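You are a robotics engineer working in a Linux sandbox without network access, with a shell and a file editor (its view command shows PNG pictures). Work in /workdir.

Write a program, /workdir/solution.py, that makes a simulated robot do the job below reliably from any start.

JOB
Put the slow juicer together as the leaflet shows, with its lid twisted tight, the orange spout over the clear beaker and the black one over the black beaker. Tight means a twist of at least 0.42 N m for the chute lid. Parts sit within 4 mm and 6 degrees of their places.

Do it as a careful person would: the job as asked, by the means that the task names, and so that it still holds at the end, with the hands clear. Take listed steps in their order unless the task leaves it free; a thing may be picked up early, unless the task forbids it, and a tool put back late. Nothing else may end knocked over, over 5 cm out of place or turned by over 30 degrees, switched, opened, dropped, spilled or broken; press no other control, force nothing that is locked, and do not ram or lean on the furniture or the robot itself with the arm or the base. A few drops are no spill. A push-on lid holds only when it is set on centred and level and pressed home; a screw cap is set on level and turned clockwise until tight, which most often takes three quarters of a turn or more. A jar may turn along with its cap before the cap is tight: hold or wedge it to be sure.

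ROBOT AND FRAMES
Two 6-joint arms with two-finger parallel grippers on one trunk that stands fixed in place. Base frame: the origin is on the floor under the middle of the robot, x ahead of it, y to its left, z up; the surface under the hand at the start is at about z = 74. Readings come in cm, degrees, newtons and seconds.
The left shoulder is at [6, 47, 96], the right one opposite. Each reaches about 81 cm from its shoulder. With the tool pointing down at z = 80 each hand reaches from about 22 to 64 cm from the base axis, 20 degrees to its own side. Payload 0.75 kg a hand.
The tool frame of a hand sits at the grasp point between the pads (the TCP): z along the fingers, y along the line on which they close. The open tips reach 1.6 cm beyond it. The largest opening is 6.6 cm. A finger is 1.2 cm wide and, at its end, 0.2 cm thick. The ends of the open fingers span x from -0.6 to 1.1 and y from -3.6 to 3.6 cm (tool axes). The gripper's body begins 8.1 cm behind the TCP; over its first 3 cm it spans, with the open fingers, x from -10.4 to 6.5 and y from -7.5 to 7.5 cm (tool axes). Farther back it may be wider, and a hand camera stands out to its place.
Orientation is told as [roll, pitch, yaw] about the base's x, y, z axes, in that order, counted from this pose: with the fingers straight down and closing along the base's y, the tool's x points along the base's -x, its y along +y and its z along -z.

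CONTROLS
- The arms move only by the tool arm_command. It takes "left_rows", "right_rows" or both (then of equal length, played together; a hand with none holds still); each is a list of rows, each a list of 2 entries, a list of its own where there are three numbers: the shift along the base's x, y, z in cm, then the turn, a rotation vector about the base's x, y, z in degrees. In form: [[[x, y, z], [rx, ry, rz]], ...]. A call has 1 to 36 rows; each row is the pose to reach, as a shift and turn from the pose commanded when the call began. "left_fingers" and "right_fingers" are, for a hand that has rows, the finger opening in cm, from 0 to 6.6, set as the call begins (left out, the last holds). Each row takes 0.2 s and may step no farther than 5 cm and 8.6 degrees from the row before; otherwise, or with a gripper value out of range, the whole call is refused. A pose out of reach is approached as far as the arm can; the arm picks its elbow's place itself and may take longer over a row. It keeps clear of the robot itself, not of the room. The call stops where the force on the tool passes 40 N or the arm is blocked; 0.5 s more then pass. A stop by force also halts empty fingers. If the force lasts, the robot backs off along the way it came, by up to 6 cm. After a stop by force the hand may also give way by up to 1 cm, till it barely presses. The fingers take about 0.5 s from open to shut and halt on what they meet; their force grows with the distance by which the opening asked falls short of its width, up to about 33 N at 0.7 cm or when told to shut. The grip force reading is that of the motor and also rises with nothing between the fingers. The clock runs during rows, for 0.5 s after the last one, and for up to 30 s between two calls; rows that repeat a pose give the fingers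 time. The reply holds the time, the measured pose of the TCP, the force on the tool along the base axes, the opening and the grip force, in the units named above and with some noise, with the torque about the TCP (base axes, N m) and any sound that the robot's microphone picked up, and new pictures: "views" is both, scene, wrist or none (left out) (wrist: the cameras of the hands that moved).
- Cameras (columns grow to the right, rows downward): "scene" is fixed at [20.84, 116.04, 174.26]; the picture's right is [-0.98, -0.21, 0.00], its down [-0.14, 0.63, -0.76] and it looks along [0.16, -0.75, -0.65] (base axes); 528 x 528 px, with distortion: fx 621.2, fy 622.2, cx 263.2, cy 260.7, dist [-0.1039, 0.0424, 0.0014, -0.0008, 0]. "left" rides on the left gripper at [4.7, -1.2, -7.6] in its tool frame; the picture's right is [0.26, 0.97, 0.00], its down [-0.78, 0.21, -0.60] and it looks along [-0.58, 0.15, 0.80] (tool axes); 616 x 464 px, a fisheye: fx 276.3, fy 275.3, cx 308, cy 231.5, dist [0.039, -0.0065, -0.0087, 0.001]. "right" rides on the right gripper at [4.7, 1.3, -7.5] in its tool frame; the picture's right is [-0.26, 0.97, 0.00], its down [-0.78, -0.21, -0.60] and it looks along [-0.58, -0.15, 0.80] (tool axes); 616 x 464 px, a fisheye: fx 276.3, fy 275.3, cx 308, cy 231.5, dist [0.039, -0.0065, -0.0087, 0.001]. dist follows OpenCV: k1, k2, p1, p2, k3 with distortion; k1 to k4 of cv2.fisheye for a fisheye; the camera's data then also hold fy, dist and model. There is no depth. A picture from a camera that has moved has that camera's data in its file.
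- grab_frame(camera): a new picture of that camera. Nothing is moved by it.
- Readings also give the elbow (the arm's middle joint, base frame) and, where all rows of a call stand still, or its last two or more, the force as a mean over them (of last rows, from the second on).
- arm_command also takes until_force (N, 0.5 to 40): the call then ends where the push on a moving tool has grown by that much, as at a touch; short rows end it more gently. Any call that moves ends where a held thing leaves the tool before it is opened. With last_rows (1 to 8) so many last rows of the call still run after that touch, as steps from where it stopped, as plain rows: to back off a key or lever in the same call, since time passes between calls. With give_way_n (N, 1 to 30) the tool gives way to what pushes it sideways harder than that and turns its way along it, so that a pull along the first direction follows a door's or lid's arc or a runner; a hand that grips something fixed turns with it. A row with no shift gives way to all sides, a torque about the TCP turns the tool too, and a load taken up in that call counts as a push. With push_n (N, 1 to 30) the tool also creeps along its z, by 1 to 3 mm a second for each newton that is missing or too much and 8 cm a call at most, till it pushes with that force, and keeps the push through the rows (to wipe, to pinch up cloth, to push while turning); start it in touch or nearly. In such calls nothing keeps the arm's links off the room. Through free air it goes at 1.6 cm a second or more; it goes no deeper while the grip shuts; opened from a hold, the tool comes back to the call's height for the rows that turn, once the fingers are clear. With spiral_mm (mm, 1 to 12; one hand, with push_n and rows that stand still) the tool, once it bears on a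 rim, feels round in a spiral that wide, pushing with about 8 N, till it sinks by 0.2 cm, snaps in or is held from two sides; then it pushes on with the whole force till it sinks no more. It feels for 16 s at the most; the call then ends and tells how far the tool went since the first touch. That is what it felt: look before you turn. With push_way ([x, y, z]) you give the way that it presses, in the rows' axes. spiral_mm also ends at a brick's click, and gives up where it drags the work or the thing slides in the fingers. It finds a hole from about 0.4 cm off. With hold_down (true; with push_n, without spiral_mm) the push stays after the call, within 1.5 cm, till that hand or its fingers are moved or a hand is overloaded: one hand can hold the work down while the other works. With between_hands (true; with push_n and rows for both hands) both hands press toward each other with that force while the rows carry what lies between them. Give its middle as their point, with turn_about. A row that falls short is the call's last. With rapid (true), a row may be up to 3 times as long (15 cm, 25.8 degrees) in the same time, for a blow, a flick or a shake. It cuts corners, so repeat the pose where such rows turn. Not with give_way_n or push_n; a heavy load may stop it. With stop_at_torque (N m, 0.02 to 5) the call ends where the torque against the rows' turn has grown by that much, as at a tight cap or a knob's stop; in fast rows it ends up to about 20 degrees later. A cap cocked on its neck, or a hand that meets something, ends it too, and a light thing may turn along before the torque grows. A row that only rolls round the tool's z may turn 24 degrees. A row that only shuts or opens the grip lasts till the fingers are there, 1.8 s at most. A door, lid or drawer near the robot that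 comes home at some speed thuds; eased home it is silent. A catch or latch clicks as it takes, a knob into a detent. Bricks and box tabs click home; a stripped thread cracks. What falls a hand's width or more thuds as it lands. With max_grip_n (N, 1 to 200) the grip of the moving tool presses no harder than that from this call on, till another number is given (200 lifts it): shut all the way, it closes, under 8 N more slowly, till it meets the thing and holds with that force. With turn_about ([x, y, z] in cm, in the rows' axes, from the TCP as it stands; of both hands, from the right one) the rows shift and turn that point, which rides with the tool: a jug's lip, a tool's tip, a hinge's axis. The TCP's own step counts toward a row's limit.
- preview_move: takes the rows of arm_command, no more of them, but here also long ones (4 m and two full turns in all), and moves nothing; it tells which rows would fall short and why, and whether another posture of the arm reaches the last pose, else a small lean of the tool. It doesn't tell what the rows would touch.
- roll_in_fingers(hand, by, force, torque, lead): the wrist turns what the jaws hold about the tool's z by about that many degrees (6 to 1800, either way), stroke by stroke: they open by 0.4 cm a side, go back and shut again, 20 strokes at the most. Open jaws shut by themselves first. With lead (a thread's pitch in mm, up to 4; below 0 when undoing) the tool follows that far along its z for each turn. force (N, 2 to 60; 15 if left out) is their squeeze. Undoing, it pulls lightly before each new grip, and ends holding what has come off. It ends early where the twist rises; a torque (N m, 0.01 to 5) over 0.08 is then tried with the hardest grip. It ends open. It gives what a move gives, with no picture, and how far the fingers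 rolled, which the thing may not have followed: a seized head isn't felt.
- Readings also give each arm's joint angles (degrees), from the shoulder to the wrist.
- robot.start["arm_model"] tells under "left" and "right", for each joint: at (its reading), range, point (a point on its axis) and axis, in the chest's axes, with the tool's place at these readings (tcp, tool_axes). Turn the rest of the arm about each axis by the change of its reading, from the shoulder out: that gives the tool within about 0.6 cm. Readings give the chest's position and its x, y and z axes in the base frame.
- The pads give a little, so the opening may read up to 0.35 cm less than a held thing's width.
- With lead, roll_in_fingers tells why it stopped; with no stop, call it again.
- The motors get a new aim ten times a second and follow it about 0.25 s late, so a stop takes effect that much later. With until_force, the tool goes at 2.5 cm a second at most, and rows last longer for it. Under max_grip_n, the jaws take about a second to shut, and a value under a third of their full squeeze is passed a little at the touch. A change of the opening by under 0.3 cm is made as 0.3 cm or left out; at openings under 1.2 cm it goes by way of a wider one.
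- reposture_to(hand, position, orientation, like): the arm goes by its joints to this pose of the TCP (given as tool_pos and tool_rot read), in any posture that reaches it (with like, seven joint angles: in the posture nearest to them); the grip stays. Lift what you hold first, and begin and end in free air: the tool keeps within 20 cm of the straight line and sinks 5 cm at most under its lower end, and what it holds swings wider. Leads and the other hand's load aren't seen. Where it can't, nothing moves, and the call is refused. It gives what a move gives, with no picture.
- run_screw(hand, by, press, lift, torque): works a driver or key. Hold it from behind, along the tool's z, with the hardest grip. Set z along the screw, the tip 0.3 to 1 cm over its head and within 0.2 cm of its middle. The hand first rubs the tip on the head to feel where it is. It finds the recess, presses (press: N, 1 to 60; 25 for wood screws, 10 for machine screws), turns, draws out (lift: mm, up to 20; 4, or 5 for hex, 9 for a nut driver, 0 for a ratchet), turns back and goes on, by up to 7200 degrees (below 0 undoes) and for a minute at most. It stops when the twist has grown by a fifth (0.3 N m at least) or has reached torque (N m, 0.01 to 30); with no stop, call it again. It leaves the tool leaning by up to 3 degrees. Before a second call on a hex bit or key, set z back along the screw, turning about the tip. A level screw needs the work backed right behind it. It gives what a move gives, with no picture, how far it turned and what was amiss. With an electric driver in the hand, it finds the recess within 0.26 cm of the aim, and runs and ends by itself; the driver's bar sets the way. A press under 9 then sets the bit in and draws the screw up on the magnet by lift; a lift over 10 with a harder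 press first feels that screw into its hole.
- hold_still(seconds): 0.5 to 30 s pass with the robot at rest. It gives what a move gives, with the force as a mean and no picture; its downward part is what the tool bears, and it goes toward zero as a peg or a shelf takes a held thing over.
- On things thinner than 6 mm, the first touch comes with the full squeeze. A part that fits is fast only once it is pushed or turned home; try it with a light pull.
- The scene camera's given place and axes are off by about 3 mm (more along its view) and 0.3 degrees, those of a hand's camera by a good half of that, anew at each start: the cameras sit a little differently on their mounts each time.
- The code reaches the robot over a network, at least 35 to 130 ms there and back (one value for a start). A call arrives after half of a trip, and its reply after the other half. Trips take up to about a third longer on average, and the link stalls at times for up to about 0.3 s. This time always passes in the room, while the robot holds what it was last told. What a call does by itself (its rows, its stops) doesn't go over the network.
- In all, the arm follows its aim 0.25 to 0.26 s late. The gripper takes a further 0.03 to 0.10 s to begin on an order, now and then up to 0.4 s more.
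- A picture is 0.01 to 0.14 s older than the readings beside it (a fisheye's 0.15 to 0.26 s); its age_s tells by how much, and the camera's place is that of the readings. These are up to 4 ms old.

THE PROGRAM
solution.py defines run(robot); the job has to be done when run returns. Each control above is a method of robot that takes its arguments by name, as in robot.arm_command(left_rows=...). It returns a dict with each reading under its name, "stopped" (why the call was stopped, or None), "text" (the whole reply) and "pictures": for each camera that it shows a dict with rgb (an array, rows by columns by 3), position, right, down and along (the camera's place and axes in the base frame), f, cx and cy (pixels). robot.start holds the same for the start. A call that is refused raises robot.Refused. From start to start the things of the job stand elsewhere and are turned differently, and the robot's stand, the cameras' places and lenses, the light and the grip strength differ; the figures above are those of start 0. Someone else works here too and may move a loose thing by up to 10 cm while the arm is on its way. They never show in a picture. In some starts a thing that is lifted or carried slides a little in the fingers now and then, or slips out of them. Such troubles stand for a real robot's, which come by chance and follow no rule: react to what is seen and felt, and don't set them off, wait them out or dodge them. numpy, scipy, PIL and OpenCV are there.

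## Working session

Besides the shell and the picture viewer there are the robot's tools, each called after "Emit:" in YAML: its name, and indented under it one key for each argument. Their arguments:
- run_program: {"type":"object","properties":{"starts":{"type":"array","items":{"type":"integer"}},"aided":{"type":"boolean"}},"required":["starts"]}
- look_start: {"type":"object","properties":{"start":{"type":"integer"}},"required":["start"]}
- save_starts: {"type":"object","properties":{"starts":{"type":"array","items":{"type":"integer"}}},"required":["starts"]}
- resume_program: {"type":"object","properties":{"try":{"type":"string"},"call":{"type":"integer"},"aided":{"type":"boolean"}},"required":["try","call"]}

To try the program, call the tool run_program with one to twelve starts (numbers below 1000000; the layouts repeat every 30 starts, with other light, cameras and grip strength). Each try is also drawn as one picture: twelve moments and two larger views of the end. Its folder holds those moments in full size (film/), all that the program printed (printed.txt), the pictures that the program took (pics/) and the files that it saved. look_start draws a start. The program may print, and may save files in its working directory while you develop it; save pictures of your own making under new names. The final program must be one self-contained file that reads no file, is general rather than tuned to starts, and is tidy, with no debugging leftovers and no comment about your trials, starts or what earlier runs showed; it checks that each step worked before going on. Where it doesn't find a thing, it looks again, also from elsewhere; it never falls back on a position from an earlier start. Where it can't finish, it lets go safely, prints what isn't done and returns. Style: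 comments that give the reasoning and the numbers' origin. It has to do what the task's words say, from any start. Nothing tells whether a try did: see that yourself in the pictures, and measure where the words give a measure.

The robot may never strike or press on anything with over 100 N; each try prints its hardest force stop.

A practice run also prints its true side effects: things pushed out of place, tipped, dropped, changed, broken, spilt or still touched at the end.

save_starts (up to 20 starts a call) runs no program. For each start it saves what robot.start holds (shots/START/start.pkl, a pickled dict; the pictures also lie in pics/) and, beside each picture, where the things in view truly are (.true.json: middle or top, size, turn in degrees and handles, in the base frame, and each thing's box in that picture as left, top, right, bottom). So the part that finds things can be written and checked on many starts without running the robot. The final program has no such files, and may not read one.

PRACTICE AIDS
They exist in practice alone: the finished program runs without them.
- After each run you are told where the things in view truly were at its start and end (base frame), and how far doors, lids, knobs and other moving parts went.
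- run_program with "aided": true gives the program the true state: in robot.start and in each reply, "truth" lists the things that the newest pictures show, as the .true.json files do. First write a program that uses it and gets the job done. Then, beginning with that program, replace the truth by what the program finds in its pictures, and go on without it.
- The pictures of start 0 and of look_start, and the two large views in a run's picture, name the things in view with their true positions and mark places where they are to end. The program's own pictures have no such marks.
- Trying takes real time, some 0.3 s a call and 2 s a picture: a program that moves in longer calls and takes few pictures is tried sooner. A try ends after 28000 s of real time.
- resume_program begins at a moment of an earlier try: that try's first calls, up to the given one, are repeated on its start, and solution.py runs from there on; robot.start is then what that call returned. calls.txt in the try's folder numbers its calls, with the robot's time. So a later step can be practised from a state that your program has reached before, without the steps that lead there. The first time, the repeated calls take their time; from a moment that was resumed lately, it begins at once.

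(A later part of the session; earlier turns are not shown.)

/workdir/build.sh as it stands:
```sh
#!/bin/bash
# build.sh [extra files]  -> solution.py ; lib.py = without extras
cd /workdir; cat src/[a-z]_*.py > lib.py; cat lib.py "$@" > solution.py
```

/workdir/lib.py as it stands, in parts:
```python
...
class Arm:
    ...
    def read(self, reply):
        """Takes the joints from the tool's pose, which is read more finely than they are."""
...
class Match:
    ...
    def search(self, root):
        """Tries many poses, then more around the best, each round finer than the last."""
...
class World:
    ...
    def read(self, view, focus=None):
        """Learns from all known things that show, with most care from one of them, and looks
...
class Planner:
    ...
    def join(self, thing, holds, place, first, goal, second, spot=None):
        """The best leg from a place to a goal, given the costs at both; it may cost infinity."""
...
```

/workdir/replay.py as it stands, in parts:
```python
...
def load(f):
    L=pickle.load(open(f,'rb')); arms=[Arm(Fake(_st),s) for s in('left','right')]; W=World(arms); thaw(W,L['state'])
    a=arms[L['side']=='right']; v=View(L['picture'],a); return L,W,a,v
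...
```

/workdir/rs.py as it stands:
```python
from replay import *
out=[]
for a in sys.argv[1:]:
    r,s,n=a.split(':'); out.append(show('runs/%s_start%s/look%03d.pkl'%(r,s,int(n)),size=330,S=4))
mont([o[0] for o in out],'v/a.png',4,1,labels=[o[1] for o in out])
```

```bash
cd /workdir; cat > t19.py <<'EOF'
import pickle,glob,sys
d=sys.argv[1]; a,b=int(sys.argv[2]),int(sys.argv[3])
for f in sorted(glob.glob(d+'/look*.pkl'),key=lambda f:int(f.split('look')[1][:-4])):
    n=int(f.split('look')[1][:-4])
    if a<=n<=b:
        T=pickle.load(open(f,'rb'))['truth']
        print(n,'; '.join('%s %s t%s y%s'%(k.split()[-1][:5],T[k]['centre'],T[k]['tilt'],T[k]['yaw']) for k in ('slow juicer base','shaft seal','juicing chamber','wiper cage','strainer cone','auger') if k in T and T[k]['centre'][2]>80))
EOF
python t19.py runs/033_start120 120 400
```

```text
125 base [48.0, -2.0, 80.7] t0 y-90.0; seal [48.0, -2.1, 84.0] t0 y-153.0
128 base [48.0, -2.0, 80.7] t0 y-90.0; seal [48.0, -2.1, 84.0] t0 y-153.0
131 base [48.0, -2.0, 80.7] t0 y-90.0; seal [48.0, -2.1, 84.0] t0 y-153.0
136 base [48.0, -2.0, 80.7] t0 y-90.0; seal [48.0, -2.1, 84.0] t0 y-153.0; chamb [54.1, 27.1, 80.7] t1 y-10.0
139 base [48.0, -2.0, 80.7] t0 y-90.0; seal [48.0, -2.1, 84.0] t0 y-153.0; chamb [50.3, 10.1, 94.0] t0 y-90.0
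142 base [48.0, -2.0, 80.7] t0 y-90.0; seal [48.0, -2.1, 84.0] t0 y-153.0; chamb [47.8, -2.2, 93.2] t0 y-90.0
163 base [48.0, -2.0, 80.7] t0 y-90.0; seal [48.1, -2.1, 84.0] t0 y-153.0; chamb [48.1, -2.2, 87.2] t0 y-89.0
167 base [48.0, -2.0, 80.7] t0 y-90.0; seal [48.1, -2.1, 84.0] t0 y-153.0; chamb [48.1, -2.2, 87.2] t0 y-89.0
170 base [48.0, -2.0, 80.7] t0 y-90.0; seal [48.1, -2.1, 84.0] t0 y-153.0; chamb [48.1, -2.2, 87.2] t0 y-89.0
175 base [48.0, -2.0, 80.7] t0 y-90.0; seal [48.1, -2.1, 84.0] t0 y-153.0; chamb [48.1, -2.2, 87.2] t0 y-89.0; cage [51.6, -25.3, 80.3] t1 y-87.0
178 base [48.0, -2.0, 80.7] t0 y-90.0; seal [48.1, -2.1, 84.0] t0 y-153.0; chamb [48.1, -2.2, 87.2] t0 y-89.0; cage [48.0, -2.4, 97.3] t2 y15.0
181 base [48.0, -2.0, 80.7] t0 y-90.0; seal [48.1, -2.1, 84.0] t0 y-153.0; chamb [48.1, -2.2, 87.2] t0 y-89.0; cage [48.1, -2.3, 96.1] t1 y14.0
199 base [48.0, -2.0, 80.7] t0 y-90.0; seal [48.0, -2.1, 84.0] t0 y-154.0; chamb [47.1, -2.3, 88.2] t2 y-86.0; cage [47.0, -2.4, 88.1] t2 y25.0
202 base [48.0, -2.0, 80.7] t0 y-90.0; seal [48.0, -2.1, 84.0] t0 y-154.0; chamb [47.1, -2.3, 88.2] t2 y-86.0; cage [47.0, -2.4, 88.1] t2 y25.0
205 base [48.0, -2.0, 80.7] t0 y-90.0; seal [48.0, -2.1, 84.0] t0 y-154.0; chamb [47.1, -2.3, 88.2] t2 y-86.0; cage [47.0, -2.4, 88.1] t2 y25.0
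210 base [48.0, -2.0, 80.7] t0 y-90.0; seal [48.0, -2.1, 84.0] t0 y-154.0; chamb [47.1, -2.3, 88.2] t2 y-86.0; cage [47.0, -2.4, 88.1] t2 y25.0; cone [55.0, -39.2, 80.3] t1 y154.0
213 base [48.0, -2.0, 80.7] t0 y-90.0; seal [48.0, -2.1, 84.0] t0 y-154.0; chamb [47.1, -2.3, 88.2] t2 y-86.0; cage [47.0, -2.4, 88.1] t2 y25.0; cone [40.5, -2.8, 97.3] t0 y-115.0
216 base [48.0, -2.0, 80.7] t0 y-90.0; seal [48.0, -2.1, 84.0] t0 y-154.0; chamb [47.1, -2.3, 88.2] t2 y-86.0; cage [47.0, -2.4, 88.1] t2 y25.0; cone [48.2, -2.2, 96.5] t1 y-115.0
225 base [48.0, -2.0, 80.7] t0 y-90.0; seal [48.0, -2.1, 84.0] t1 y-154.0; chamb [47.3, -2.2, 88.3] t1 y-86.0; cage [47.2, -2.3, 88.1] t1 y24.0; cone [48.3, -1.8, 94.5] t3 y-114.0
246 base [48.0, -2.0, 80.7] t0 y-90.0; seal [48.0, -2.0, 84.0] t0 y-157.0; chamb [47.2, -1.8, 88.2] t2 y-90.0; cage [47.3, -1.9, 88.1] t2 y20.0; cone [47.4, -1.9, 88.3] t2 y-117.0
249 base [48.0, -2.0, 80.7] t0 y-90.0; seal [48.0, -2.0, 84.0] t0 y-157.0; chamb [47.2, -1.8, 88.2] t2 y-90.0; cage [47.3, -1.9, 88.1] t2 y20.0; cone [47.4, -1.9, 88.3] t2 y-117.0
252 base [48.0, -2.0, 80.7] t0 y-90.0; seal [48.0, -2.0, 84.0] t0 y-157.0; chamb [47.2, -1.8, 88.2] t2 y-90.0; cage [47.3, -1.9, 88.1] t2 y20.0; cone [47.4, -1.9, 88.3] t2 y-117.0
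255 base [48.0, -2.0, 80.7] t0 y-90.0; seal [48.0, -2.0, 84.0] t0 y-157.0; chamb [47.2, -1.8, 88.2] t2 y-90.0; cage [47.3, -1.9, 88.1] t2 y20.0; cone [47.4, -1.9, 88.3] t2 y-117.0
260 base [48.0, -2.0, 80.7] t0 y-90.0; seal [48.0, -2.0, 84.0] t0 y-157.0; chamb [47.2, -1.8, 88.2] t2 y-90.0; cage [47.3, -1.9, 88.1] t2 y20.0; cone [47.4, -1.9, 88.3] t2 y-117.0; auger [31.1, -19.9, 80.7] t0 y72.0
263 base [48.0, -2.0, 80.7] t0 y-90.0; seal [48.0, -2.0, 84.0] t0 y-157.0; chamb [47.2, -1.8, 88.2] t2 y-90.0; cage [47.3, -1.9, 88.1] t2 y20.0; cone [47.4, -1.9, 88.3] t2 y-117.0; auger [41.3, -4.2, 97.7] t0 y153.0
266 base [48.0, -2.0, 80.7] t0 y-90.0; seal [48.0, -2.0, 84.0] t0 y-157.0; chamb [47.2, -1.8, 88.2] t2 y-90.0; cage [47.3, -1.9, 88.1] t2 y20.0; cone [47.4, -1.9, 88.3] t2 y-117.0; auger [48.1, -1.8, 96.5] t0 y152.0
327 base [48.0, -2.0, 80.7] t0 y-90.0; seal [48.1, -2.0, 84.0] t0 y-160.0; chamb [47.4, -1.7, 88.2] t0 y-97.0; cage [47.5, -1.8, 88.1] t0 y12.0; cone [47.6, -1.8, 88.3] t0 y-124.0; auger [48.0, -2.0, 89.1] t0 y129.0
376 base [48.0, -2.0, 80.7] t0 y-90.0; seal [48.1, -2.0, 84.0] t0 y-162.0; chamb [47.5, -1.6, 88.2] t0 y-105.0; cage [47.6, -1.6, 88.1] t0 y5.0; cone [47.7, -1.7, 88.3] t0 y-131.0; auger [48.0, -2.0, 89.1] t0 y128.0
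382 base [48.0, -2.0, 80.7] t0 y-90.0; seal [48.1, -2.0, 84.0] t0 y-162.0; chamb [47.4, -1.5, 88.2] t2 y-104.0; cage [47.5, -1.6, 88.1] t2 y6.0; cone [47.6, -1.7, 88.3] t2 y-129.0; auger [48.0, -2.0, 90.4] t0 y133.0
389 base [48.0, -2.0, 80.7] t0 y-90.0; seal [48.1, -2.0, 84.0] t0 y-162.0; chamb [47.4, -1.5, 88.2] t2 y-104.0; cage [47.5, -1.7, 88.1] t2 y8.0; cone [47.5, -1.8, 88.3] t2 y-127.0; auger [47.9, -1.9, 89.1] t2 y151.0
392 base [48.0, -2.0, 80.7] t0 y-90.0; seal [48.1, -2.0, 84.0] t0 y-162.0; chamb [47.4, -1.5, 88.2] t2 y-104.0; cage [47.5, -1.7, 88.1] t2 y8.0; cone [47.5, -1.8, 88.3] t2 y-127.0; auger [47.9, -1.9, 89.1] t2 y151.0
395 seal [48.1, -2.0, 84.0] t0 y-162.0; chamb [47.4, -1.5, 88.2] t2 y-104.0; cage [47.5, -1.7, 88.1] t2 y8.0; cone [47.5, -1.8, 88.3] t2 y-127.0; auger [47.9, -1.9, 89.1] t2 y151.0
398 seal [48.1, -2.0, 84.0] t0 y-162.0; chamb [47.4, -1.5, 88.2] t2 y-104.0; cage [47.5, -1.7, 88.1] t2 y8.0; cone [47.5, -1.8, 88.3] t2 y-127.0; auger [47.9, -1.9, 89.1] t2 y151.0
```

```bash
cd /workdir; cat mvs.py; python mvs.py 033_start120 190 198; rm -f v/a.png; python rs.py 033:120:181 033:120:199 033:120:216 033:120:225
```

```text
import pickle,sys,numpy as np
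np.set_printoptions(precision=2,suppress=True,linewidth=200)
def moves(d):
    M=[]; f=open(d+'/moves.pkl','rb')
    try:
        while 1: M.append(pickle.load(f))
    except EOFError: return M
if __name__=='__main__':
    for m in moves('runs/'+sys.argv[1]):
        if int(sys.argv[2])<=m['n']<=int(sys.argv[3]): print(m['n'],m['side'],len(m['path']),'w%.2f g%.1f'%(m['width'],m['grip']),m['force'],m['kw'],m['stopped'] or '')
190 right 1 w0.27 g32.1 [8.  9.  0.9] {'touching': True} 
191 right 1 w0.27 g31.8 [5.8 7.4 1.9] {'touching': True} 
192 right 1 w0.27 g32.3 [7.4 8.7 0.2] {'touching': True} 
193 right 1 w0.27 g32.4 [7.  7.3 1.3] {'touching': True} 
194 right 1 w0.27 g31.4 [7.9 8.7 2.9] {'touching': True} 
195 right 1 w2.01 g0.1 [ 3.9  2.6 -0.2] {'max_grip_n': 200} 
196 right 5 w2.05 g0.0 [ 8.9 10.7 -0.1] {} 
197 right 4 w6.61 g0.0 [ 0.3  1.  -3.5] {} 
```

View /workdir/v/a.png

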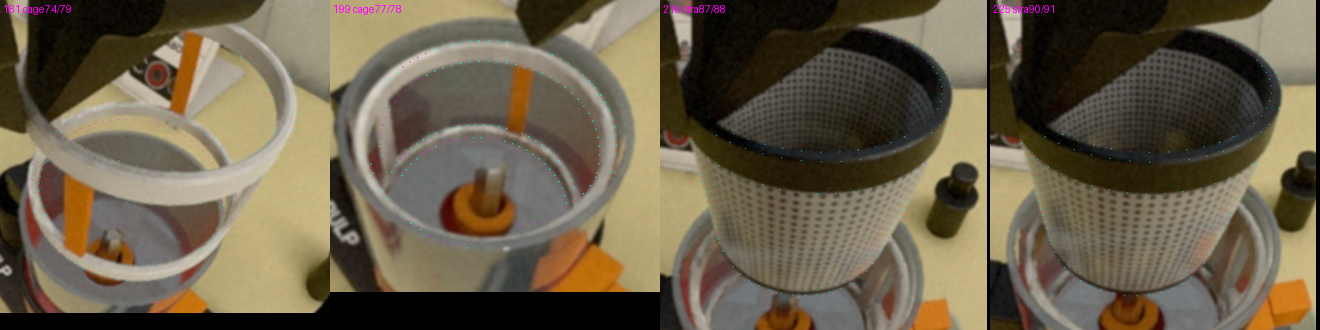

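```bash
cd /workdir; cat > src/peek.txt <<'EOF'
def run(robot):
    def show(tag):
        for cam in ("scene", "right", "left"):
            r = robot.grab_frame(camera=cam)
            for t in r.get("truth", []):
                if t["name"] in ("juicing chamber", "wiper cage", "shaft seal") and cam != "left":
                    print(tag, cam, t["name"], t["centre"], t["tilt"], t["yaw"])
        print(r["right_tool_pos"], r["right_tool_rot"], r["right_width"])
    show("now")
EOF
cp src/peek.txt solution.py
```

```text
(no output)
```

Emit:
resume_program:
  try: "033_start120"
  call: 195
  aided: true

```text
start 120: the program crashed; ended at 278 s after 3 calls; force stops 0; side effects: slow bowl is still touched; slow wiper is still touched; picture: runs/034_start120/film.png
truly, at the start (base frame, cm): juice beaker middle [44.0, -38.0, 77.3], turned 17.0 degrees; pulp beaker middle [38.2, 21.1, 77.3], turned 124.0 degrees; shaft seal middle [43.4, 36.8, 74.5], turned -70.0 degrees; juicing chamber middle [53.6, 26.9, 77.7], turned -5.0 degrees; wiper cage middle [51.3, -25.1, 77.2], turned -90.0 degrees; strainer cone middle [54.9, -39.0, 77.4], turned 152.0 degrees; auger middle [31.2, -19.7, 77.8], turned 73.0 degrees; feed funnel middle [34.5, 3.1, 75.7], turned 175.0 degrees; food pusher middle [63.9, -18.2, 77.9], turned 125.0 degrees; chute lid middle [44.0, 48.1, 77.3], turned 119.0 degrees; slow juicer base middle [48.0, -2.0, 80.7], turned -90.0 degrees
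truly, at the end (base frame, cm): juice beaker middle [48.1, -11.1, 78.5], turned 180.0 degrees; pulp beaker middle [48.0, 7.1, 78.5], turned -15.0 degrees; shaft seal middle [47.9, -2.0, 84.0], turned -153.0 degrees; juicing chamber middle [47.7, -2.0, 87.5], turned -89.0 degrees; wiper cage middle [47.7, -2.0, 88.8], turned 12.0 degrees; auger middle [31.2, -19.7, 77.8], turned 73.0 degrees; feed funnel middle [34.5, 3.1, 75.7], turned 175.0 degrees; food pusher middle [63.9, -18.2, 77.9], turned 125.0 degrees; chute lid middle [44.0, 48.1, 77.3], turned 119.0 degrees; slow juicer base middle [48.0, -2.0, 80.7], turned -90.0 degrees
now scene shaft seal [47.9, -2.0, 84.0] 0 -153.0
now scene juicing chamber [47.7, -2.0, 87.5] 2 -89.0
now scene wiper cage [47.7, -2.0, 88.8] 2 12.0
now right shaft seal [47.9, -2.0, 84.0] 0 -153.0
now right juicing chamber [47.7, -2.0, 87.5] 2 -89.0
now right wiper cage [47.7, -2.0, 88.8] 2 12.0
Traceback (most recent call last):
  File "solution.py", line 9, in run
    show("now")
    ~~~~^^^^^^^
  File "solution.py", line 8, in show
    print(r["right_tool_pos"], r["right_tool_rot"], r["right_width"])
          ~^^^^^^^^^^^^^^^^^^
KeyError: 'right_tool_pos'
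```

```bash
cd /workdir; ./build.sh; cat > t20.py <<'EOF'
import glob,re,sys
import numpy as np
part=sys.argv[1]
for d in sorted(sum([glob.glob('runs/%s_start*'%r) for r in sys.argv[2:]],[])):
    L=open(d+'/log.txt').read().split('\n'); cur=None
    for i,l in enumerate(L):
        if l.startswith('== ['): cur=l.split(']')[1].split(':')[0].strip(); head=l.split(':')[1][:22] if ':' in l else ''; spot='lean' in l
        if cur==part and not spot and ' down ' in l:
            steps=l.split(') ',1)[1].split(' F ')[0].split()
            e=re.search(r'err (\[.*?\])',L[i-1])
            if part=='seal': print(d[5:].replace('_start',':'),head,e and e.group(1),' '.join(steps[:5]))
            else: print(d[5:].replace('_start',':'),head,' '.join(steps[-2:]),end=' ')
        if cur==part and part!='seal' and 'SEATED' in l: print(l.split('off')[1].split('yaw')[0], l.split('true')[1].split('yaw')[0])
EOF
python t20.py seal 023 027 031 033 | cut -c1-170
```

```text
023:48  left tilt 20 az 120>- [ 0.05 -0.01 -0.11] 3.9(-1,1,-4|3) 2.9(-0,-0,0|1) 2.3(0,1,1|2) 2.2(0,0,-3|2) 1.3(0,1,-0|3)
023:60  left tilt 30 az 49>-3 [ 0.11 -0.03 -0.11] 3.7(1,1,-2|2) 3.0(-0,0,0|2) 2.4(-1,0,0|4) 2.1(-1,-0,-2|3) 1.5(-0,1,-1|3)
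023:68  left tilt 20 az 130>- [ 0.00 -0.02 -0.08] 3.9(-1,1,-1|3) 3.2(0,-0,0|2) 2.7(-0,1,-1|2) 2.2(-0,-1,-1|4) 1.7(-0,-1,-1|3)
023:69  left tilt 20 az -170> [-0.03 -0.02 -0.08] 3.9(0,0,0|0) 3.4(0,-0,-0|0) 3.2(-0,1,-4|1) 2.3(0,1,-1|2) 1.8(1,-0,-1|0)
023:70  left tilt 10 az -120> [ 0.07 -0.01  0.01] 3.9(-0,-0,1|2) 3.6(-0,0,-1|2) 2.9(-0,0,-0|4) 2.4(0,-1,-1|2) 1.7(-0,0,1|3)
023:71  left tilt 20 az 0>-50 [ 0.03  0.02 -0.06] 4.0(-0,-1,-1|3) 3.4(0,-1,-0|2) 2.9(-0,1,-0|2) 2.4(-1,0,-1|1) 1.7(-0,0,1|3)
023:72  left tilt 38 az -149> [ 0.15 -0.05 -0.15] 3.8(-0,-0,2|3) 3.6(1,-0,-1|3) 3.1(-1,0,-1|3) 2.5(-1,-0,-1|2) 2.0(-0,-0,-1|3)
023:73  left tilt 20 az 29>-4 [ 0.03 -0.00 -0.02] 3.9(0,-0,-0|3) 3.7(-1,0,-3|4) 3.5(-1,1,-7|6)
023:73  left tilt 20 az 29>-4 [ 0.08 -0.00 -0.05] 3.8(-1,1,-4|-1) 2.9(0,-0,-1|3) 2.1(0,0,2|3) 1.7(0,0,1|4) 1.3(0,0,-1|3)
023:74  left tilt 30 az 19>-5 [ 0.10 -0.00 -0.12] 4.0(1,1,-0|3) 3.6(1,-0,-1|3) 2.9(-0,-0,0|2) 2.4(-1,0,-0|3) 2.0(-0,0,-2|4)
023:75  left tilt 30 az -149> [-0.06 -0.12 -0.08] 3.8(-0,0,-2|3) 3.4(-0,0,-4|3) 2.2(0,1,3|1) 1.9(-0,1,-0|2) 1.3(1,1,0|3)
023:76  left tilt 20 az 49>-3 [-0.03 -0.04 -0.00] 4.0(-1,1,-3|3) 3.0(1,-0,1|1) 2.5(1,0,1|1) 1.9(-1,-0,1|2) 1.8(-1,0,-4|3)
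023:77  left tilt 20 az 119>- [ 0.06 -0.05 -0.06] 3.7(1,-2,3|1) 3.6(1,-1,-2|1) 3.5(-1,1,-6|4) 2.3(-0,0,0|1) 2.0(-1,1,-2|3)
027:78  left tilt 20 az 119>- [ 0.10  0.01 -0.09] 4.4(-1,0,-4|0) 3.5(-1,0,-1|-1) 2.9(-1,-0,-0|-1) 2.5(-1,-1,-2|0) 1.3(0,-0,4|2)
027:80  left tilt 20 az 79>-3 [ 0.08 -0.02 -0.09] 4.0(1,-0,1|3) 3.5(-0,0,-0|3) 3.0(-0,0,-0|3) 2.5(0,-0,-1|3) 1.8(-0,0,-0|4)
027:81  left tilt 30 az -149> [ 0.05 -0.08 -0.06] 4.1(-1,-0,-2|0) 3.5(-1,-0,-1|0) 3.2(-2,1,-4|2) 2.2(0,0,1|1) 1.7(0,-0,0|1)
027:82  left tilt 20 az -100> [ 0.06  0.03 -0.13] 3.8(0,0,0|4) 3.3(0,-0,-1|4) 2.7(-1,-1,1|3) 2.2(-0,-0,0|4) 1.7(0,1,-1|4)
027:83  left tilt 10 az -169> [ 0.01  0.02 -0.03] 4.0(-1,0,-1|4) 3.3(1,-1,1|2) 2.8(1,-1,0|1) 2.3(-1,0,-1|2) 1.7(-0,-0,-0|3)
027:84  left tilt 20 az -10>- [ 0.07 -0.07 -0.04] 4.3(0,0,-3|2) 3.6(-1,1,-1|4) 2.8(-0,-0,1|2) 2.2(-0,-0,2|3) 2.0(-0,-0,-2|3)
027:85  left tilt 20 az -50>- [ 0.04 -0.02 -0.07] 3.6(1,-0,-1|1) 3.2(-1,1,-2|4) 2.4(-0,1,0|3) 1.8(-0,0,1|2) 1.2(-0,0,1|2)
027:86  left tilt 20 az 29>-4 [ 0.05 -0.07 -0.11] 3.8(-1,-0,-0|2) 3.4(0,-0,-2|3) 2.8(-1,-1,-0|3) 2.2(-0,-0,-0|3) 1.7(0,0,-1|3)
027:87  left tilt 38 az 89>-2 [-0.13  0.06  0.04] 3.8(0,1,-3|2) 3.0(1,-1,-0|1) 2.1(1,0,3|2) 2.1(0,0,-2|5) 1.8(-1,1,-5|7)
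027:87  left tilt 38 az 89>-2 [ 0.19 -0.03 -0.10] 2.8(-1,-0,-6|-4) 1.8(-0,-0,-2|3) 1.3(-0,0,-2|4) 0.6(-0,-0,0|4) 0.1(-0,-1,-1|4)
027:88  left tilt 30 az -149> [ 0.15 -0.13 -0.20] 3.9(0,-0,0|1) 3.5(-1,0,-2|4) 2.8(-0,1,-1|3) 2.2(-0,0,-0|3) 1.9(-0,0,-2|3)
027:89  left tilt 20 az 79>-3 [ 0.05 -0.04 -0.07] 3.9(1,1,-1|1) 3.3(1,-1,-1|2) 2.7(-1,-1,-1|1) 2.2(-0,1,-1|3) 1.7(-1,-0,-1|3)
031:100  left tilt 10 az -130> [-0.04  0.08 -0.03] 4.0(-0,0,1|3) 3.5(-1,-0,-1|3) 3.0(-1,0,-1|3) 2.3(1,-1,1|1) 1.9(0,0,-1|3)
031:109  left tilt 20 az 140>- [ 0.05 -0.02 -0.04] 3.7(0,1,0|1) 3.5(-1,1,-3|4) 2.6(0,0,-0|3) 2.0(-0,-0,0|2) 1.5(1,0,-0|2)
031:90  left tilt 30 az 49>-3 [ 0.13 -0.05 -0.07] 4.1(0,-1,-1|2) 3.4(-0,-0,1|3) 3.1(-1,1,-2|2) 2.4(-0,-0,-1|4) 2.0(-0,-0,-2|4)
031:91  left tilt 30 az -149> [ 0.10  0.08 -0.11] 3.7(1,-1,1|1) 3.5(-0,0,-2|4) 2.8(-1,-0,-0|3) 2.2(-1,-1,-0|2) 1.5(0,-0,1|3)
031:92  left tilt 20 az -110> [-0.01  0.04  0.00] 4.1(-0,0,-1|3) 3.3(1,-0,1|2) 2.8(0,1,0|3) 2.2(-0,1,0|3) 1.8(0,0,-1|3)
031:93  left tilt 30 az -80>0 [ 0.03  0.05 -0.12] 3.9(1,0,-0|2) 3.5(-0,1,-3|4) 2.4(-0,-1,3|2) 2.2(-0,0,-0|4) 1.9(-1,0,-3|6)
031:94  left tilt 38 az -100> [ 0.11 -0.08 -0.08] 3.7(-1,0,-3|2) 3.1(-1,2,-3|3) 2.5(-2,1,-2|2) 2.1(-1,1,-4|3) 1.2(-1,1,-0|3)
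031:95  left tilt 30 az -150> [ 0.13  0.01 -0.19] 4.0(1,0,-1|1) 3.5(-0,0,-2|3) 2.6(-1,-0,2|3) 2.4(-1,0,-2|2) 1.9(-0,0,-3|2)
031:96  left tilt 20 az 89>-3 [ 0.11 -0.03 -0.05] 4.1(-0,0,-1|3) 3.6(0,1,-1|4) 2.9(-0,1,-0|3) 2.1(1,-0,2|0) 2.0(-1,0,-2|3)
031:97  left tilt 30 az 99>-1 [ 0.07 -0.02 -0.09] 4.0(0,-0,-1|2) 3.6(0,0,-2|2) 2.9(-0,1,-0|3) 2.0(0,-0,3|2) 1.9(0,-0,-2|0)
031:98  left tilt 20 az 129>- [ 0.01  0.03 -0.05] 4.0(-0,-1,0|1) 3.5(0,-1,-0|1) 2.8(-0,-0,1|2) 2.5(-0,-0,-1|2) 2.3(-1,0,-5|5)
031:99  left tilt 20 az -170> [ 0.07 -0.08 -0.09] 3.6(1,-1,3|0) 3.6(-2,1,-2|2) 2.8(-0,1,-0|3) 2.5(-0,0,-2|3) 1.9(-0,0,-2|2)
033:114  left tilt 20 az -10>- [ 0.02 -0.03 -0.03] 4.1(-0,1,-1|3) 3.6(-1,-0,-1|3) 3.0(0,1,-0|3) 2.2(0,-1,2|4) 1.8(1,0,0|3)
033:115  left tilt 20 az -50>- [ 0.06 -0.04 -0.00] 3.6(-0,-0,-1|2) 2.9(-0,-1,1|-0) 2.5(-1,1,-0|2) 2.1(-1,1,-2|4) 1.5(-1,0,-1|2)
033:116  left tilt 20 az 29>-4 [ 0.03 -0.03 -0.14] 4.0(-0,1,-1|4) 3.4(0,-0,-0|3) 2.9(-0,1,-0|4) 2.3(0,0,0|3) 1.8(0,0,-1|4)
033:117  left tilt 38 az 89>-2 [-0.00 -0.02 -0.00] 4.0(1,-0,0|3) 3.4(0,0,1|3) 2.9(0,-0,1|1) 2.8(-0,0,-4|3) 2.3(-1,1,-5|8)
033:118  left tilt 30 az -150> [ 0.10 -0.13 -0.18] 3.6(-1,1,-2|2) 3.0(-1,1,-2|2) 2.4(-1,0,-1|2) 1.8(-1,0,-1|3) 1.2(-1,0,-0|4)
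033:119  left tilt 20 az 79>-3 [ 0.00  0.04 -0.05] 3.4(0,-1,2|0) 3.0(-0,1,-0|1) 2.5(-0,-0,-0|0) 2.2(-1,1,-3|5) 1.7(-2,1,-4|7)
033:120  left tilt 30 az 49>-3 [ 0.09 -0.10 -0.09] 4.0(1,1,0|3) 3.5(0,-0,-1|1) 2.9(-0,0,-0|4) 2.4(0,-0,-1|2) 1.8(-0,-1,-0|3)
033:121  left tilt 30 az -150> [ 0.04  0.08 -0.14] 4.0(-0,1,-0|2) 3.5(0,0,-0|3) 3.0(0,-0,-1|3) 2.4(0,-1,-0|3) 1.7(0,0,1|3)
033:122  left tilt 10 az -29>- None 4.1(1,-0,-2|-1) 3.6(-1,0,-3|0) 3.5(-2,1,-7|4) 2.9(-2,2,-7|10)
033:122  left tilt 10 az -34>- [-0.15  0.15 -2.71] 3.5(-0,1,-1|2) 2.9(-0,-1,-0|2) 2.3(1,-0,0|2) 1.8(-0,1,-0|0) 1.3(-0,0,-1|3)
033:122  left tilt 20 az -150> [-0.00  0.01 -0.07] 3.7(1,-1,-2|1) 2.9(1,-1,1|1) 2.4(0,-1,0|1) 2.2(-0,0,-3|4) 1.2(-1,1,1|3)
033:123  left tilt 30 az -80>0 [ 0.07 -0.02 -0.06] 3.8(-0,0,-0|3) 3.3(1,-0,0|2) 2.7(-0,-1,-0|2) 2.2(-0,1,-1|4) 1.7(1,-0,-0|3)
033:124  left tilt 38 az -100> [ 0.04 -0.10 -0.09] 4.3(-1,1,-4|0) 3.7(0,2,-3|0) 3.5(-1,2,-7|4) 2.9(-1,2,-6|3) 2.8(-1,2,-10|8)
033:125  left tilt 30 az -150> [ 0.07  0.05 -0.02] 4.0(-0,-0,1|2) 3.3(0,-1,2|1) 3.3(-1,1,-3|4) 2.5(-0,-1,-1|3) 1.8(-0,-1,1|2)
```

```bash
cd /workdir; python t20.py cage 027 031 033 | cut -c1-150; python t20.py strainer 027 031 033 | cut -c1-150
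```

```text
027:78  left tilt 30 az -29>- 2.0(1,0,-2|-1) 1.9(1,1,-2|-1)  [ 0.03  0.04 -0.02] lean 0.6   [58.1, 12.8, 87.1] tilt 0 
027:80  left tilt 20 az 29>-3 1.7(0,-1,1|3) 1.6(1,-0,0|3)  [ 0.00 -0.01 -0.03] lean 0.7   [42.9, 17.9, 87.1] tilt 0 
027:81  right tilt 30 az -60> 2.1(-0,-0,-3|1) 1.8(-0,-0,-1|2)  [-0.06  0.08 -0.01] lean 0.7   [53.0, -1.9, 87.1] tilt 0 
027:82  right tilt 38 az 60>8 2.1(-0,-0,-3|0) 1.8(-0,1,-1|-0)  [ 0.02  0.02 -0.03] lean 0.6   [38.1, 12.8, 87.1] tilt 0 
027:83  right tilt 38 az 100> 1.8(1,1,-1|0) 1.5(1,1,2|0)  [-0.07 -0.01 -0.02] lean 0.4   [43.1, 8.0, 87.1] tilt 0 
027:84  right tilt 30 az 10>2 1.8(1,0,0|1) 1.8(1,-0,-1|0)  [ 0.04  0.05 -0.02] lean 0.5   [48.1, 2.8, 87.1] tilt 0 
027:85  left tilt 38 az -49>- 1.6(1,-1,3|5) 1.3(2,0,3|3)  [-0.02  0.12 -0.03] lean 0.6   [53.2, 8.2, 87.1] tilt 0 
027:86  right tilt 45 az -60> 2.1(1,0,-3|0) 1.8(2,0,-1|2)  [-0.04  0.02 -0.02] lean 0.3   [43.1, 13.0, 87.1] tilt 0 
027:87  right tilt 38 az 10>5 2.2(-1,-0,-0|3) 1.3(0,1,3|-0)  [-0.05  0.11 -0.01] lean 0.5   [53.2, -2.1, 87.1] tilt 0 
027:88  right tilt 20 az 99>2 2.0(1,0,-1|0) 1.8(-1,-1,-1|3)  [-0.03  0.02 -0.01] lean 0.6   [48.0, -2.2, 87.1] tilt 0 
027:89  right tilt 30 az 119> 1.7(0,0,1|0) 1.7(-1,1,-1|0)  [-0.11  0.01 -0.02] lean 0.6   [48.0, 2.9, 87.1] tilt 0 
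031:100  right tilt 38 az 30>4 1.9(-1,0,-1|3) 1.8(-0,-0,-2|4)  [-0.03 -0.05 -0.03] lean 0.6   [37.9, 12.9, 87.1] tilt 0 
031:109  right tilt 30 az 30>5 2.1(0,-0,-3|-0) 1.9(1,0,-2|-1)  [-0.01 -0.04 -0.02] lean 0.5   [42.9, 2.8, 87.1] tilt 0 
031:90  right tilt 20 az -29> 1.8(1,-1,1|1) 1.7(2,0,-1|-3)  [-0.02  0.09 -0.01] lean 0.7   [48.0, -2.2, 87.1] tilt 0 
031:91  left tilt 20 az 9>-30 1.9(-0,1,-2|10) 1.8(-0,1,-2|11)  [ 0.03  0.07 -0.02] lean 0.8   [43.1, 17.8, 87.1] tilt 0 
031:92  right tilt 51 az 109> 2.1(0,0,-3|-2) 2.1(0,-0,-5|-1)  [-0.00  0.03 -0.02] lean 0.1   [53.0, 7.8, 87.1] tilt 0 
031:93  right tilt 38 az 10>5 1.6(1,1,2|3) 1.5(-1,-1,2|1)  [-0.04  0.04 -0.02] lean 0.5   [48.2, 3.0, 87.1] tilt 0 
031:94  right tilt 20 az 40>4 1.9(1,0,-2|-1) 1.9(1,0,-3|-1)  [ 0.06 -0.08 -0.03] lean 0.5   [47.8, -7.2, 87.1] tilt 0 
031:95  left tilt 30 az 0>-60 2.4(-0,0,-2|4) 1.6(-0,1,0|5)  [ 0.08 -0.03 -0.02] lean 0.7   [52.9, 2.9, 87.1] tilt 0 
031:96  right tilt 51 az 119> 2.0(-0,-0,-1|0) 1.8(-1,-1,-2|1)  [ 0.06  0.04 -0.02] lean 0.1   [53.0, 7.8, 87.1] tilt 0 
031:97  right tilt 30 az 100> 1.4(-0,0,3|5) 1.4(-0,-0,3|3)  [-0.09  0.00 -0.00] lean 0.5   [48.1, -2.1, 87.1] tilt 0 
031:98  right tilt 45 az 80>5 1.5(-0,-2,1|7) 1.6(0,-0,1|2)  [-0.12 -0.04 -0.03] lean 0.5   [47.9, 8.2, 87.1] tilt 0 
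031:99  right tilt 20 az 40>6 2.1(-0,0,-3|0) 1.9(-1,-0,-3|3)  [ 0.00  0.07 -0.01] lean 0.6   [43.2, -2.2, 87.1] tilt 0 
033:114  right tilt 30 az 10>2 2.4(1,-1,-3|2) 1.8(2,-1,-1|1)  [ 0.02 -0.03 -0.03] lean 0.4   [47.9, 2.8, 87.1] tilt 0 
033:115  left tilt 38 az -50>- 1.5(1,-1,2|1) 1.6(-0,0,1|-1)  [ 0.04 -0.03 -0.05] lean 0.8   [53.0, 8.0, 87.1] tilt 0 
033:116  right tilt 45 az -60> 1.5(2,-0,3|3) 1.6(0,0,1|2)  [-0.01  0.04 -0.02] lean 0.4   [43.1, 13.1, 87.1] tilt 0 
033:117  right tilt 38 az 10>5 1.7(1,1,1|-1) 1.7(1,-1,-1|1)  [-0.08 -0.04 -0.02] lean 0.6   [53.0, -1.9, 87.1] tilt 0 
033:118  right tilt 20 az 100> 1.9(-1,0,-1|2) 1.7(-0,0,-0|2)  [-0.02  0.02 -0.01] lean 0.6   [48.0, -2.2, 87.1] tilt 0 
033:119  right tilt 30 az 119> 1.7(-0,-0,0|3) 1.6(-0,-0,0|2)  [-0.01  0.02 -0.02] lean 0.5   [48.0, 2.9, 87.1] tilt 0 
033:120  right tilt 20 az -29> 2.0(1,-0,-3|1) 1.8(0,-1,-1|3)  [ 0.08 -0.87  0.66] lean 3.3   [47.0, -2.4, 88.1] tilt 2 
033:121  left tilt 20 az 10>-2 2.1(-0,0,-2|7) 2.1(-1,1,-4|8)  [ 0.06  0.06 -0.02] lean 0.7   [43.0, 17.8, 87.1] tilt 0 
033:122  right tilt 51 az 110> 1.7(1,-0,1|3) 1.5(-0,1,1|3)  [-0.11 -0.11 -0.01] lean 0.1   [52.7, 8.1, 87.1] tilt 0 
033:123  right tilt 30 az -10> 1.9(-0,0,0|3) 1.8(-0,-0,-2|2)  [-0.02  0.02 -0.01] lean 0.5   [48.0, 2.9, 87.1] tilt 0 
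033:125  left tilt 30 az 0>-60 2.1(1,-1,0|2) 1.8(-0,-0,-2|2)  [ 0.04 -0.09 -0.03] lean 0.8   [52.7, 3.0, 87.1] tilt 0 
027:78  left tilt 30 az -18>- 1.6(1,-1,1|2) 0.9(2,-1,3|-1)  [ 0.17  0.09 -0.01] lean 0.1   [58.1, 12.8, 87.3] tilt 0 
027:80  left tilt 20 az -109> 1.2(-0,-0,1|2) 1.1(0,-0,0|3)  [0.01 0.07 0.06] lean 0.2   [43.2, 18.1, 87.3] tilt 0 
027:81  right tilt 45 az 29>7 1.1(-0,-1,2|2) 0.8(2,-0,4|1)  [ 0.03 -0.03 -0.02] lean 0.1   [53.1, -2.1, 87.3] tilt 0 
027:82  right tilt 38 az 90>5 1.4(1,1,3|1) 1.0(-0,1,2|3)  [ 0.04  0.07 -0.02] lean 0.0   [38.1, 12.9, 87.3] tilt 0 
027:83  right tilt 38 az 150> 1.5(1,-1,-2|2) 1.2(-0,-1,-1|3)  [ 0.14  0.06 -0.04] lean 0.1   [43.1, 7.8, 87.3] tilt 0 
027:84  right tilt 30 az -59> 1.6(0,-1,-3|1) 1.2(1,-0,-1|-0)  [ 0.10 -0.00  0.04] lean 0.2   [48.0, 2.8, 87.3] tilt 0 
027:85  right tilt 56 az -9>3 1.2(0,-0,-1|3) 1.0(0,-0,1|1)  [ 0.13  0.04 -0.02] lean 0.3   [53.1, 7.8, 87.3] tilt 0 
027:86  right tilt 45 az -79> 0.8(1,1,8|-0) 0.9(1,-0,3|-1)  [0.09 0.06 0.03] lean 0.5   [42.9, 13.1, 87.3] tilt 0 
027:87  right tilt 38 az 40>5 1.2(3,-1,0|2) 1.1(0,-1,0|0)  [ 0.28 -0.15 -0.01] lean 0.3   [53.0, -2.2, 87.3] tilt 0 
027:88  right tilt 30 az 110> 1.2(0,1,1|3) 1.0(0,1,2|2)  [ 0.02  0.11 -0.01] lean 0.1   [48.2, -2.0, 87.3] tilt 0 
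027:89  right tilt 30 az 120> 1.1(-0,0,1|-0) 1.1(-0,0,1|-0)  [-0.01  0.08 -0.00] lean 0.1   [48.1, 3.0, 87.3] tilt 0 
031:100  right tilt 38 az -49> 1.4(-0,1,3|2) 1.3(-0,1,-2|2)  [ 0.26 -0.16 -0.01] lean 0.3   [37.9, 12.9, 87.3] tilt 0 
031:109  right tilt 30 az -69> 1.6(-1,-1,-3|2) 1.3(-1,-0,-2|3)  [0.01 0.04 0.00] lean 0.2   [43.0, 3.0, 87.3] tilt 0 
031:90  right tilt 30 az -60> 1.5(-0,-1,-3|0) 1.2(0,0,-1|0)  [-0.09  0.10  0.02] lean 1.1   [48.3, -1.8, 88.0] tilt 4 
031:91  right tilt 56 az -19> 1.7(-1,-0,-5|-1) 0.9(-0,-0,2|-3)  [ 0.01 -0.05 -0.03] lean 0.1   [43.0, 17.9, 87.3] tilt 0 
031:92  left tilt 20 az -29>- 1.7(-2,3,-5|2) 1.1(-0,-1,0|1)  [ 0.16 -0.07 -0.00] lean 0.3   [52.9, 7.8, 87.3] tilt 0 
031:93  right tilt 30 az -99> 1.3(1,1,-1|-0) 1.1(1,0,1|-1)  [ 0.04  0.01 -0.02] lean 0.4   [47.9, 3.0, 87.3] tilt 0 
031:94  right tilt 20 az 129> 1.3(-0,-0,-1|2) 1.1(0,0,0|1)  [ 0.05 -0.00 -0.01] lean 0.3   [48.0, -7.0, 87.3] tilt 0 
031:95  right tilt 45 az -59> 1.4(-1,-0,-2|2) 1.0(-0,0,1|2)  [-0.02 -0.04 -0.02] lean 0.2   [52.8, 3.1, 87.3] tilt 0 
031:96  right tilt 51 az 80>5 1.2(0,-1,0|2) 1.1(0,-1,1|2)  [ 0.08 -0.02 -0.02] lean 0.2   [52.8, 8.0, 87.3] tilt 0 
031:97  right tilt 45 az 39>1 1.3(0,0,0|2) 0.8(1,1,4|0)  [ 0.07 -0.03 -0.02] lean 0.3   [47.9, -1.9, 87.3] tilt 0 
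031:98  right tilt 45 az -50> 1.5(0,0,1|2) 1.3(1,0,-1|2)  [ 0.02 -0.01 -0.01] lean 0.1   [47.9, 8.0, 87.3] tilt 0 
031:99  right tilt 20 az 90>6 1.3(0,1,-1|1) 1.2(0,1,-1|1)  [ 0.40 -0.10  0.15] lean 1.1   [43.0, -2.1, 87.3] tilt 0 
033:114  right tilt 30 az -59> 1.3(-0,-0,1|3) 0.8(-0,0,4|2)  [ 0.03 -0.09 -0.03] lean 0.1   [47.8, 3.0, 87.3] tilt 0 
033:115  right tilt 51 az -9>4 1.8(-1,0,-2|3) 1.3(-1,-1,-1|3)  [ 0.04  0.07 -0.02] lean 0.1   [53.0, 7.8, 87.3] tilt 0 
033:116  right tilt 45 az -79> 1.3(1,-0,-0|3) 1.2(1,0,-0|1)  [ 0.05 -0.00 -0.02] lean 0.3   [42.8, 13.0, 87.3] tilt 0 
033:117  right tilt 38 az 40>5 1.6(1,-0,-3|-2) 1.5(0,-2,-3|-0)  [-0.48  0.37 -0.39] lean 7.8   [53.2, -1.6, 87.9] tilt 1 
033:118  right tilt 30 az 110> 1.8(-0,-0,-3|1) 1.4(0,-0,-2|1)  [0.13 0.06 0.03] lean 0.3   [48.0, -2.2, 87.3] tilt 0 
033:119  right tilt 30 az 119> 1.8(0,0,-2|-0) 0.9(0,-1,2|0)  [ 0.11  0.09 -0.03] lean 0.1   [48.1, 2.8, 87.3] tilt 0 
033:120  right tilt 30 az -59> 7.3(-1,-3,-7|3) 7.3(-2,-4,-12|5) 033:120  right tilt 30 az -59> 1.7(-0,-0,-0|2) 1.4(-0,-3,-3|8)  [-0.08 -0.02  0.10] le
033:121  left tilt 20 az -108> 1.3(1,-1,-1|4) 1.2(1,-1,-0|3)  [-0.02  0.11  0.04] lean 0.4   [43.1, 18.2, 87.3] tilt 0 
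033:122  left tilt 20 az -29>- 1.7(0,0,-0|2) 1.0(1,0,2|2)  [ 0.04 -0.01  0.06] lean 0.1   [52.9, 7.9, 87.3] tilt 0 
033:123  right tilt 30 az -99> 1.4(0,-0,-2|0) 1.4(0,-1,-2|-0)  [ 0.26 -0.09  0.03] lean 0.7   [47.9, 3.0, 87.3] tilt 0 
033:125  right tilt 45 az -59> 1.5(-0,1,-2|-2) 1.2(2,0,-1|-2)  [ 0.02 -0.02 -0.01] lean 0.2   [52.9, 3.0, 87.3] tilt 0 
```

```bash
cd /workdir; grep -H "SEATED strainer" runs/0{16,17,23,27,31,33}_*/log.txt | grep -v "87.3\]" | cut -c6-160; grep -H "SEATED cage" runs/0{16,17,23,27,31,33}_*/log.txt | grep -v "87.1\]" | cut -c6-160; grep -h "SEATED strainer" runs/0{16,17,23,27,31,33}_*/log.txt | wc -l;  python t19.py runs/031_start90 225 300 | cut -c1-250 | sed 's/base[^;]*;//'; python t19.py runs/033_start117 255 330 | cut -c1-250| sed 's/base[^;]*;//'; python t20.py auger 031 033 | grep ":90\|:117" | cut -c1-200
```

```text
023_start60/log.txt:   SEATED strainer off [ 0.07 -0.24 -0.00] lean 0.3 yaw -176.4 | true [48.3, -1.9, 87.9] tilt 1 yaw -114.0
023_start69/log.txt:   SEATED strainer off [0.11 0.06 0.05] lean 0.3 yaw 60.1 | true [43.4, -1.7, 87.9] tilt 1 yaw -93.0
031_start90/log.txt:   SEATED strainer off [-0.09  0.10  0.02] lean 1.1 yaw -178.3 | true [48.3, -1.8, 88.0] tilt 4 yaw -115.0
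033_start117/log.txt:   SEATED strainer off [-0.48  0.37 -0.39] lean 7.8 yaw 100.0 | true [53.2, -1.6, 87.9] tilt 1 yaw -143.0
033_start120/log.txt:   SEATED strainer off [-0.08 -0.02  0.10] lean 0.8 yaw -179.2 | true [47.4, -1.9, 88.3] tilt 2 yaw -117.0
033_start120/log.txt:   SEATED cage off [ 0.08 -0.87  0.66] lean 3.3 yaw -163.4 | true [47.0, -2.4, 88.1] tilt 2 yaw 25.0
69
241  seal [48.0, -2.1, 84.1] t3 y-160.0; chamb [47.9, -1.9, 87.2] t0 y-88.0; cage [48.0, -1.9, 87.1] t0 y15.0; cone [48.3, -1.8, 88.0] t4 y-115.0
244  seal [48.0, -2.1, 84.1] t3 y-160.0; chamb [47.9, -1.9, 87.2] t0 y-88.0; cage [48.0, -1.9, 87.1] t0 y15.0; cone [48.3, -1.8, 88.0] t4 y-115.0
247  seal [48.0, -2.1, 84.1] t3 y-160.0; chamb [47.9, -1.9, 87.2] t0 y-88.0; cage [48.0, -1.9, 87.1] t0 y15.0; cone [48.3, -1.8, 88.0] t4 y-115.0
253  seal [48.0, -2.1, 84.1] t3 y-160.0; chamb [47.9, -1.9, 87.2] t0 y-88.0; cage [48.0, -1.9, 87.1] t0 y15.0; cone [48.3, -1.8, 88.0] t4 y-115.0; auger [31.2, -19.7, 80.9] t0 y73.0
256  seal [48.0, -2.1, 84.1] t3 y-160.0; chamb [47.9, -1.9, 87.2] t0 y-88.0; cage [48.0, -1.9, 87.1] t0 y15.0; cone [48.3, -1.8, 88.0] t4 y-115.0; auger [41.5, -4.5, 97.8] t1 y151.0
259  seal [48.0, -2.1, 84.1] t3 y-160.0; chamb [47.9, -1.9, 87.2] t0 y-88.0; cage [48.0, -1.9, 87.1] t0 y15.0; cone [48.3, -1.8, 88.0] t4 y-115.0; auger [48.2, -2.0, 96.6] t1 y151.0
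287  seal [47.9, -2.0, 84.1] t3 y-159.0; chamb [48.1, -2.0, 87.2] t0 y-87.0; cage [48.2, -1.9, 87.1] t0 y17.0; cone [48.3, -2.0, 87.9] t0 y-121.0; auger [48.1, -2.0, 88.7] t0 y151.0
291 seal [47.9, -2.0, 84.1] t3 y-159.0; chamb [48.1, -2.0, 87.2] t0 y-87.0; cage [48.2, -1.9, 87.1] t0 y17.0; cone [48.3, -2.0, 87.9] t0 y-121.0; auger [48.1, -2.0, 88.7] t0 y151.0
294 seal [47.9, -2.0, 84.1] t3 y-159.0; chamb [48.1, -2.0, 87.2] t0 y-87.0; cage [48.2, -1.9, 87.1] t0 y17.0; cone [48.3, -2.0, 87.9] t0 y-121.0; auger [48.1, -2.0, 88.7] t0 y151.0
299 seal [47.9, -2.0, 84.1] t3 y-159.0; chamb [48.1, -2.0, 87.2] t0 y-87.0; cage [48.2, -1.9, 87.1] t0 y17.0; cone [48.3, -2.0, 87.9] t0 y-121.0; auger [48.1, -2.0, 88.7] t0 y151.0
266  chamb [53.1, -1.9, 87.2] t0 y-90.0; cage [53.2, -1.8, 87.1] t0 y129.0; cone [53.2, -1.6, 87.9] t1 y-143.0
269  chamb [53.1, -1.9, 87.2] t0 y-90.0; cage [53.2, -1.8, 87.1] t0 y129.0; cone [53.2, -1.6, 87.9] t1 y-143.0
272  chamb [53.1, -1.9, 87.2] t0 y-90.0; cage [53.2, -1.8, 87.1] t0 y129.0; cone [53.2, -1.6, 87.9] t1 y-143.0
277  chamb [53.1, -1.9, 87.2] t0 y-90.0; cage [53.2, -1.8, 87.1] t0 y129.0; cone [53.2, -1.6, 87.9] t1 y-143.0; auger [40.9, -34.3, 80.9] t0 y-121.0
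280  chamb [53.1, -1.9, 87.2] t0 y-90.0; cage [53.2, -1.8, 87.1] t0 y129.0; cone [53.2, -1.6, 87.9] t1 y-143.0; auger [48.3, -7.1, 97.9] t0 y158.0
283  seal [53.0, -2.0, 84.1] t6 y-166.0; chamb [53.1, -1.9, 87.2] t0 y-90.0; cage [53.2, -1.8, 87.1] t0 y129.0; cone [53.2, -1.6, 87.9] t1 y-143.0; auger [52.9, -1.7, 97.5] t0 y157.0
308  chamb [53.1, -1.9, 87.2] t0 y-90.0; cage [53.1, -2.0, 87.1] t0 y128.0; cone [53.1, -1.9, 87.3] t0 y-142.0; auger [53.0, -2.0, 88.3] t0 y147.0
312  chamb [53.1, -1.9, 87.2] t0 y-90.0; cage [53.1, -2.0, 87.1] t0 y128.0; cone [53.1, -1.9, 87.3] t0 y-142.0; auger [53.0, -2.0, 88.3] t0 y147.0
315  chamb [53.1, -1.9, 87.2] t0 y-90.0; cage [53.1, -2.0, 87.1] t0 y128.0; cone [53.1, -1.9, 87.3] t0 y-142.0; auger [53.0, -2.0, 88.3] t0 y147.0
320 chamb [53.1, -1.9, 87.2] t0 y-90.0; cage [53.1, -2.0, 87.1] t0 y128.0; cone [53.1, -1.9, 87.3] t0 y-142.0; auger [53.0, -2.0, 88.3] t0 y147.0
323  chamb [53.1, -1.9, 87.2] t0 y-90.0; cage [53.1, -2.0, 87.1] t0 y128.0; cone [53.1, -1.9, 87.3] t0 y-142.0; auger [53.0, -2.0, 88.3] t0 y147.0
326  chamb [53.1, -1.9, 87.2] t0 y-90.0; cage [53.1, -2.0, 87.1] t0 y128.0; cone [53.1, -1.9, 87.3] t0 y-142.0; auger [53.0, -2.0, 88.3] t0 y147.0
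031:90  right tilt 30 az -53> 0.5(-0,-1,-4|1) 0.5(-1,-1,-9|10)  [-0.07  0.31  0.12] lean 0.5   [48.1, -2.0, 88.7] tilt 0 
033:117  right tilt 38 az 126> 0.1(-3,-1,-6|10) 0.0(-3,-1,-9|10)  [0.02 0.05 0.06] lean 0.3   [53.0, -2.0, 88.3] tilt 0 
```

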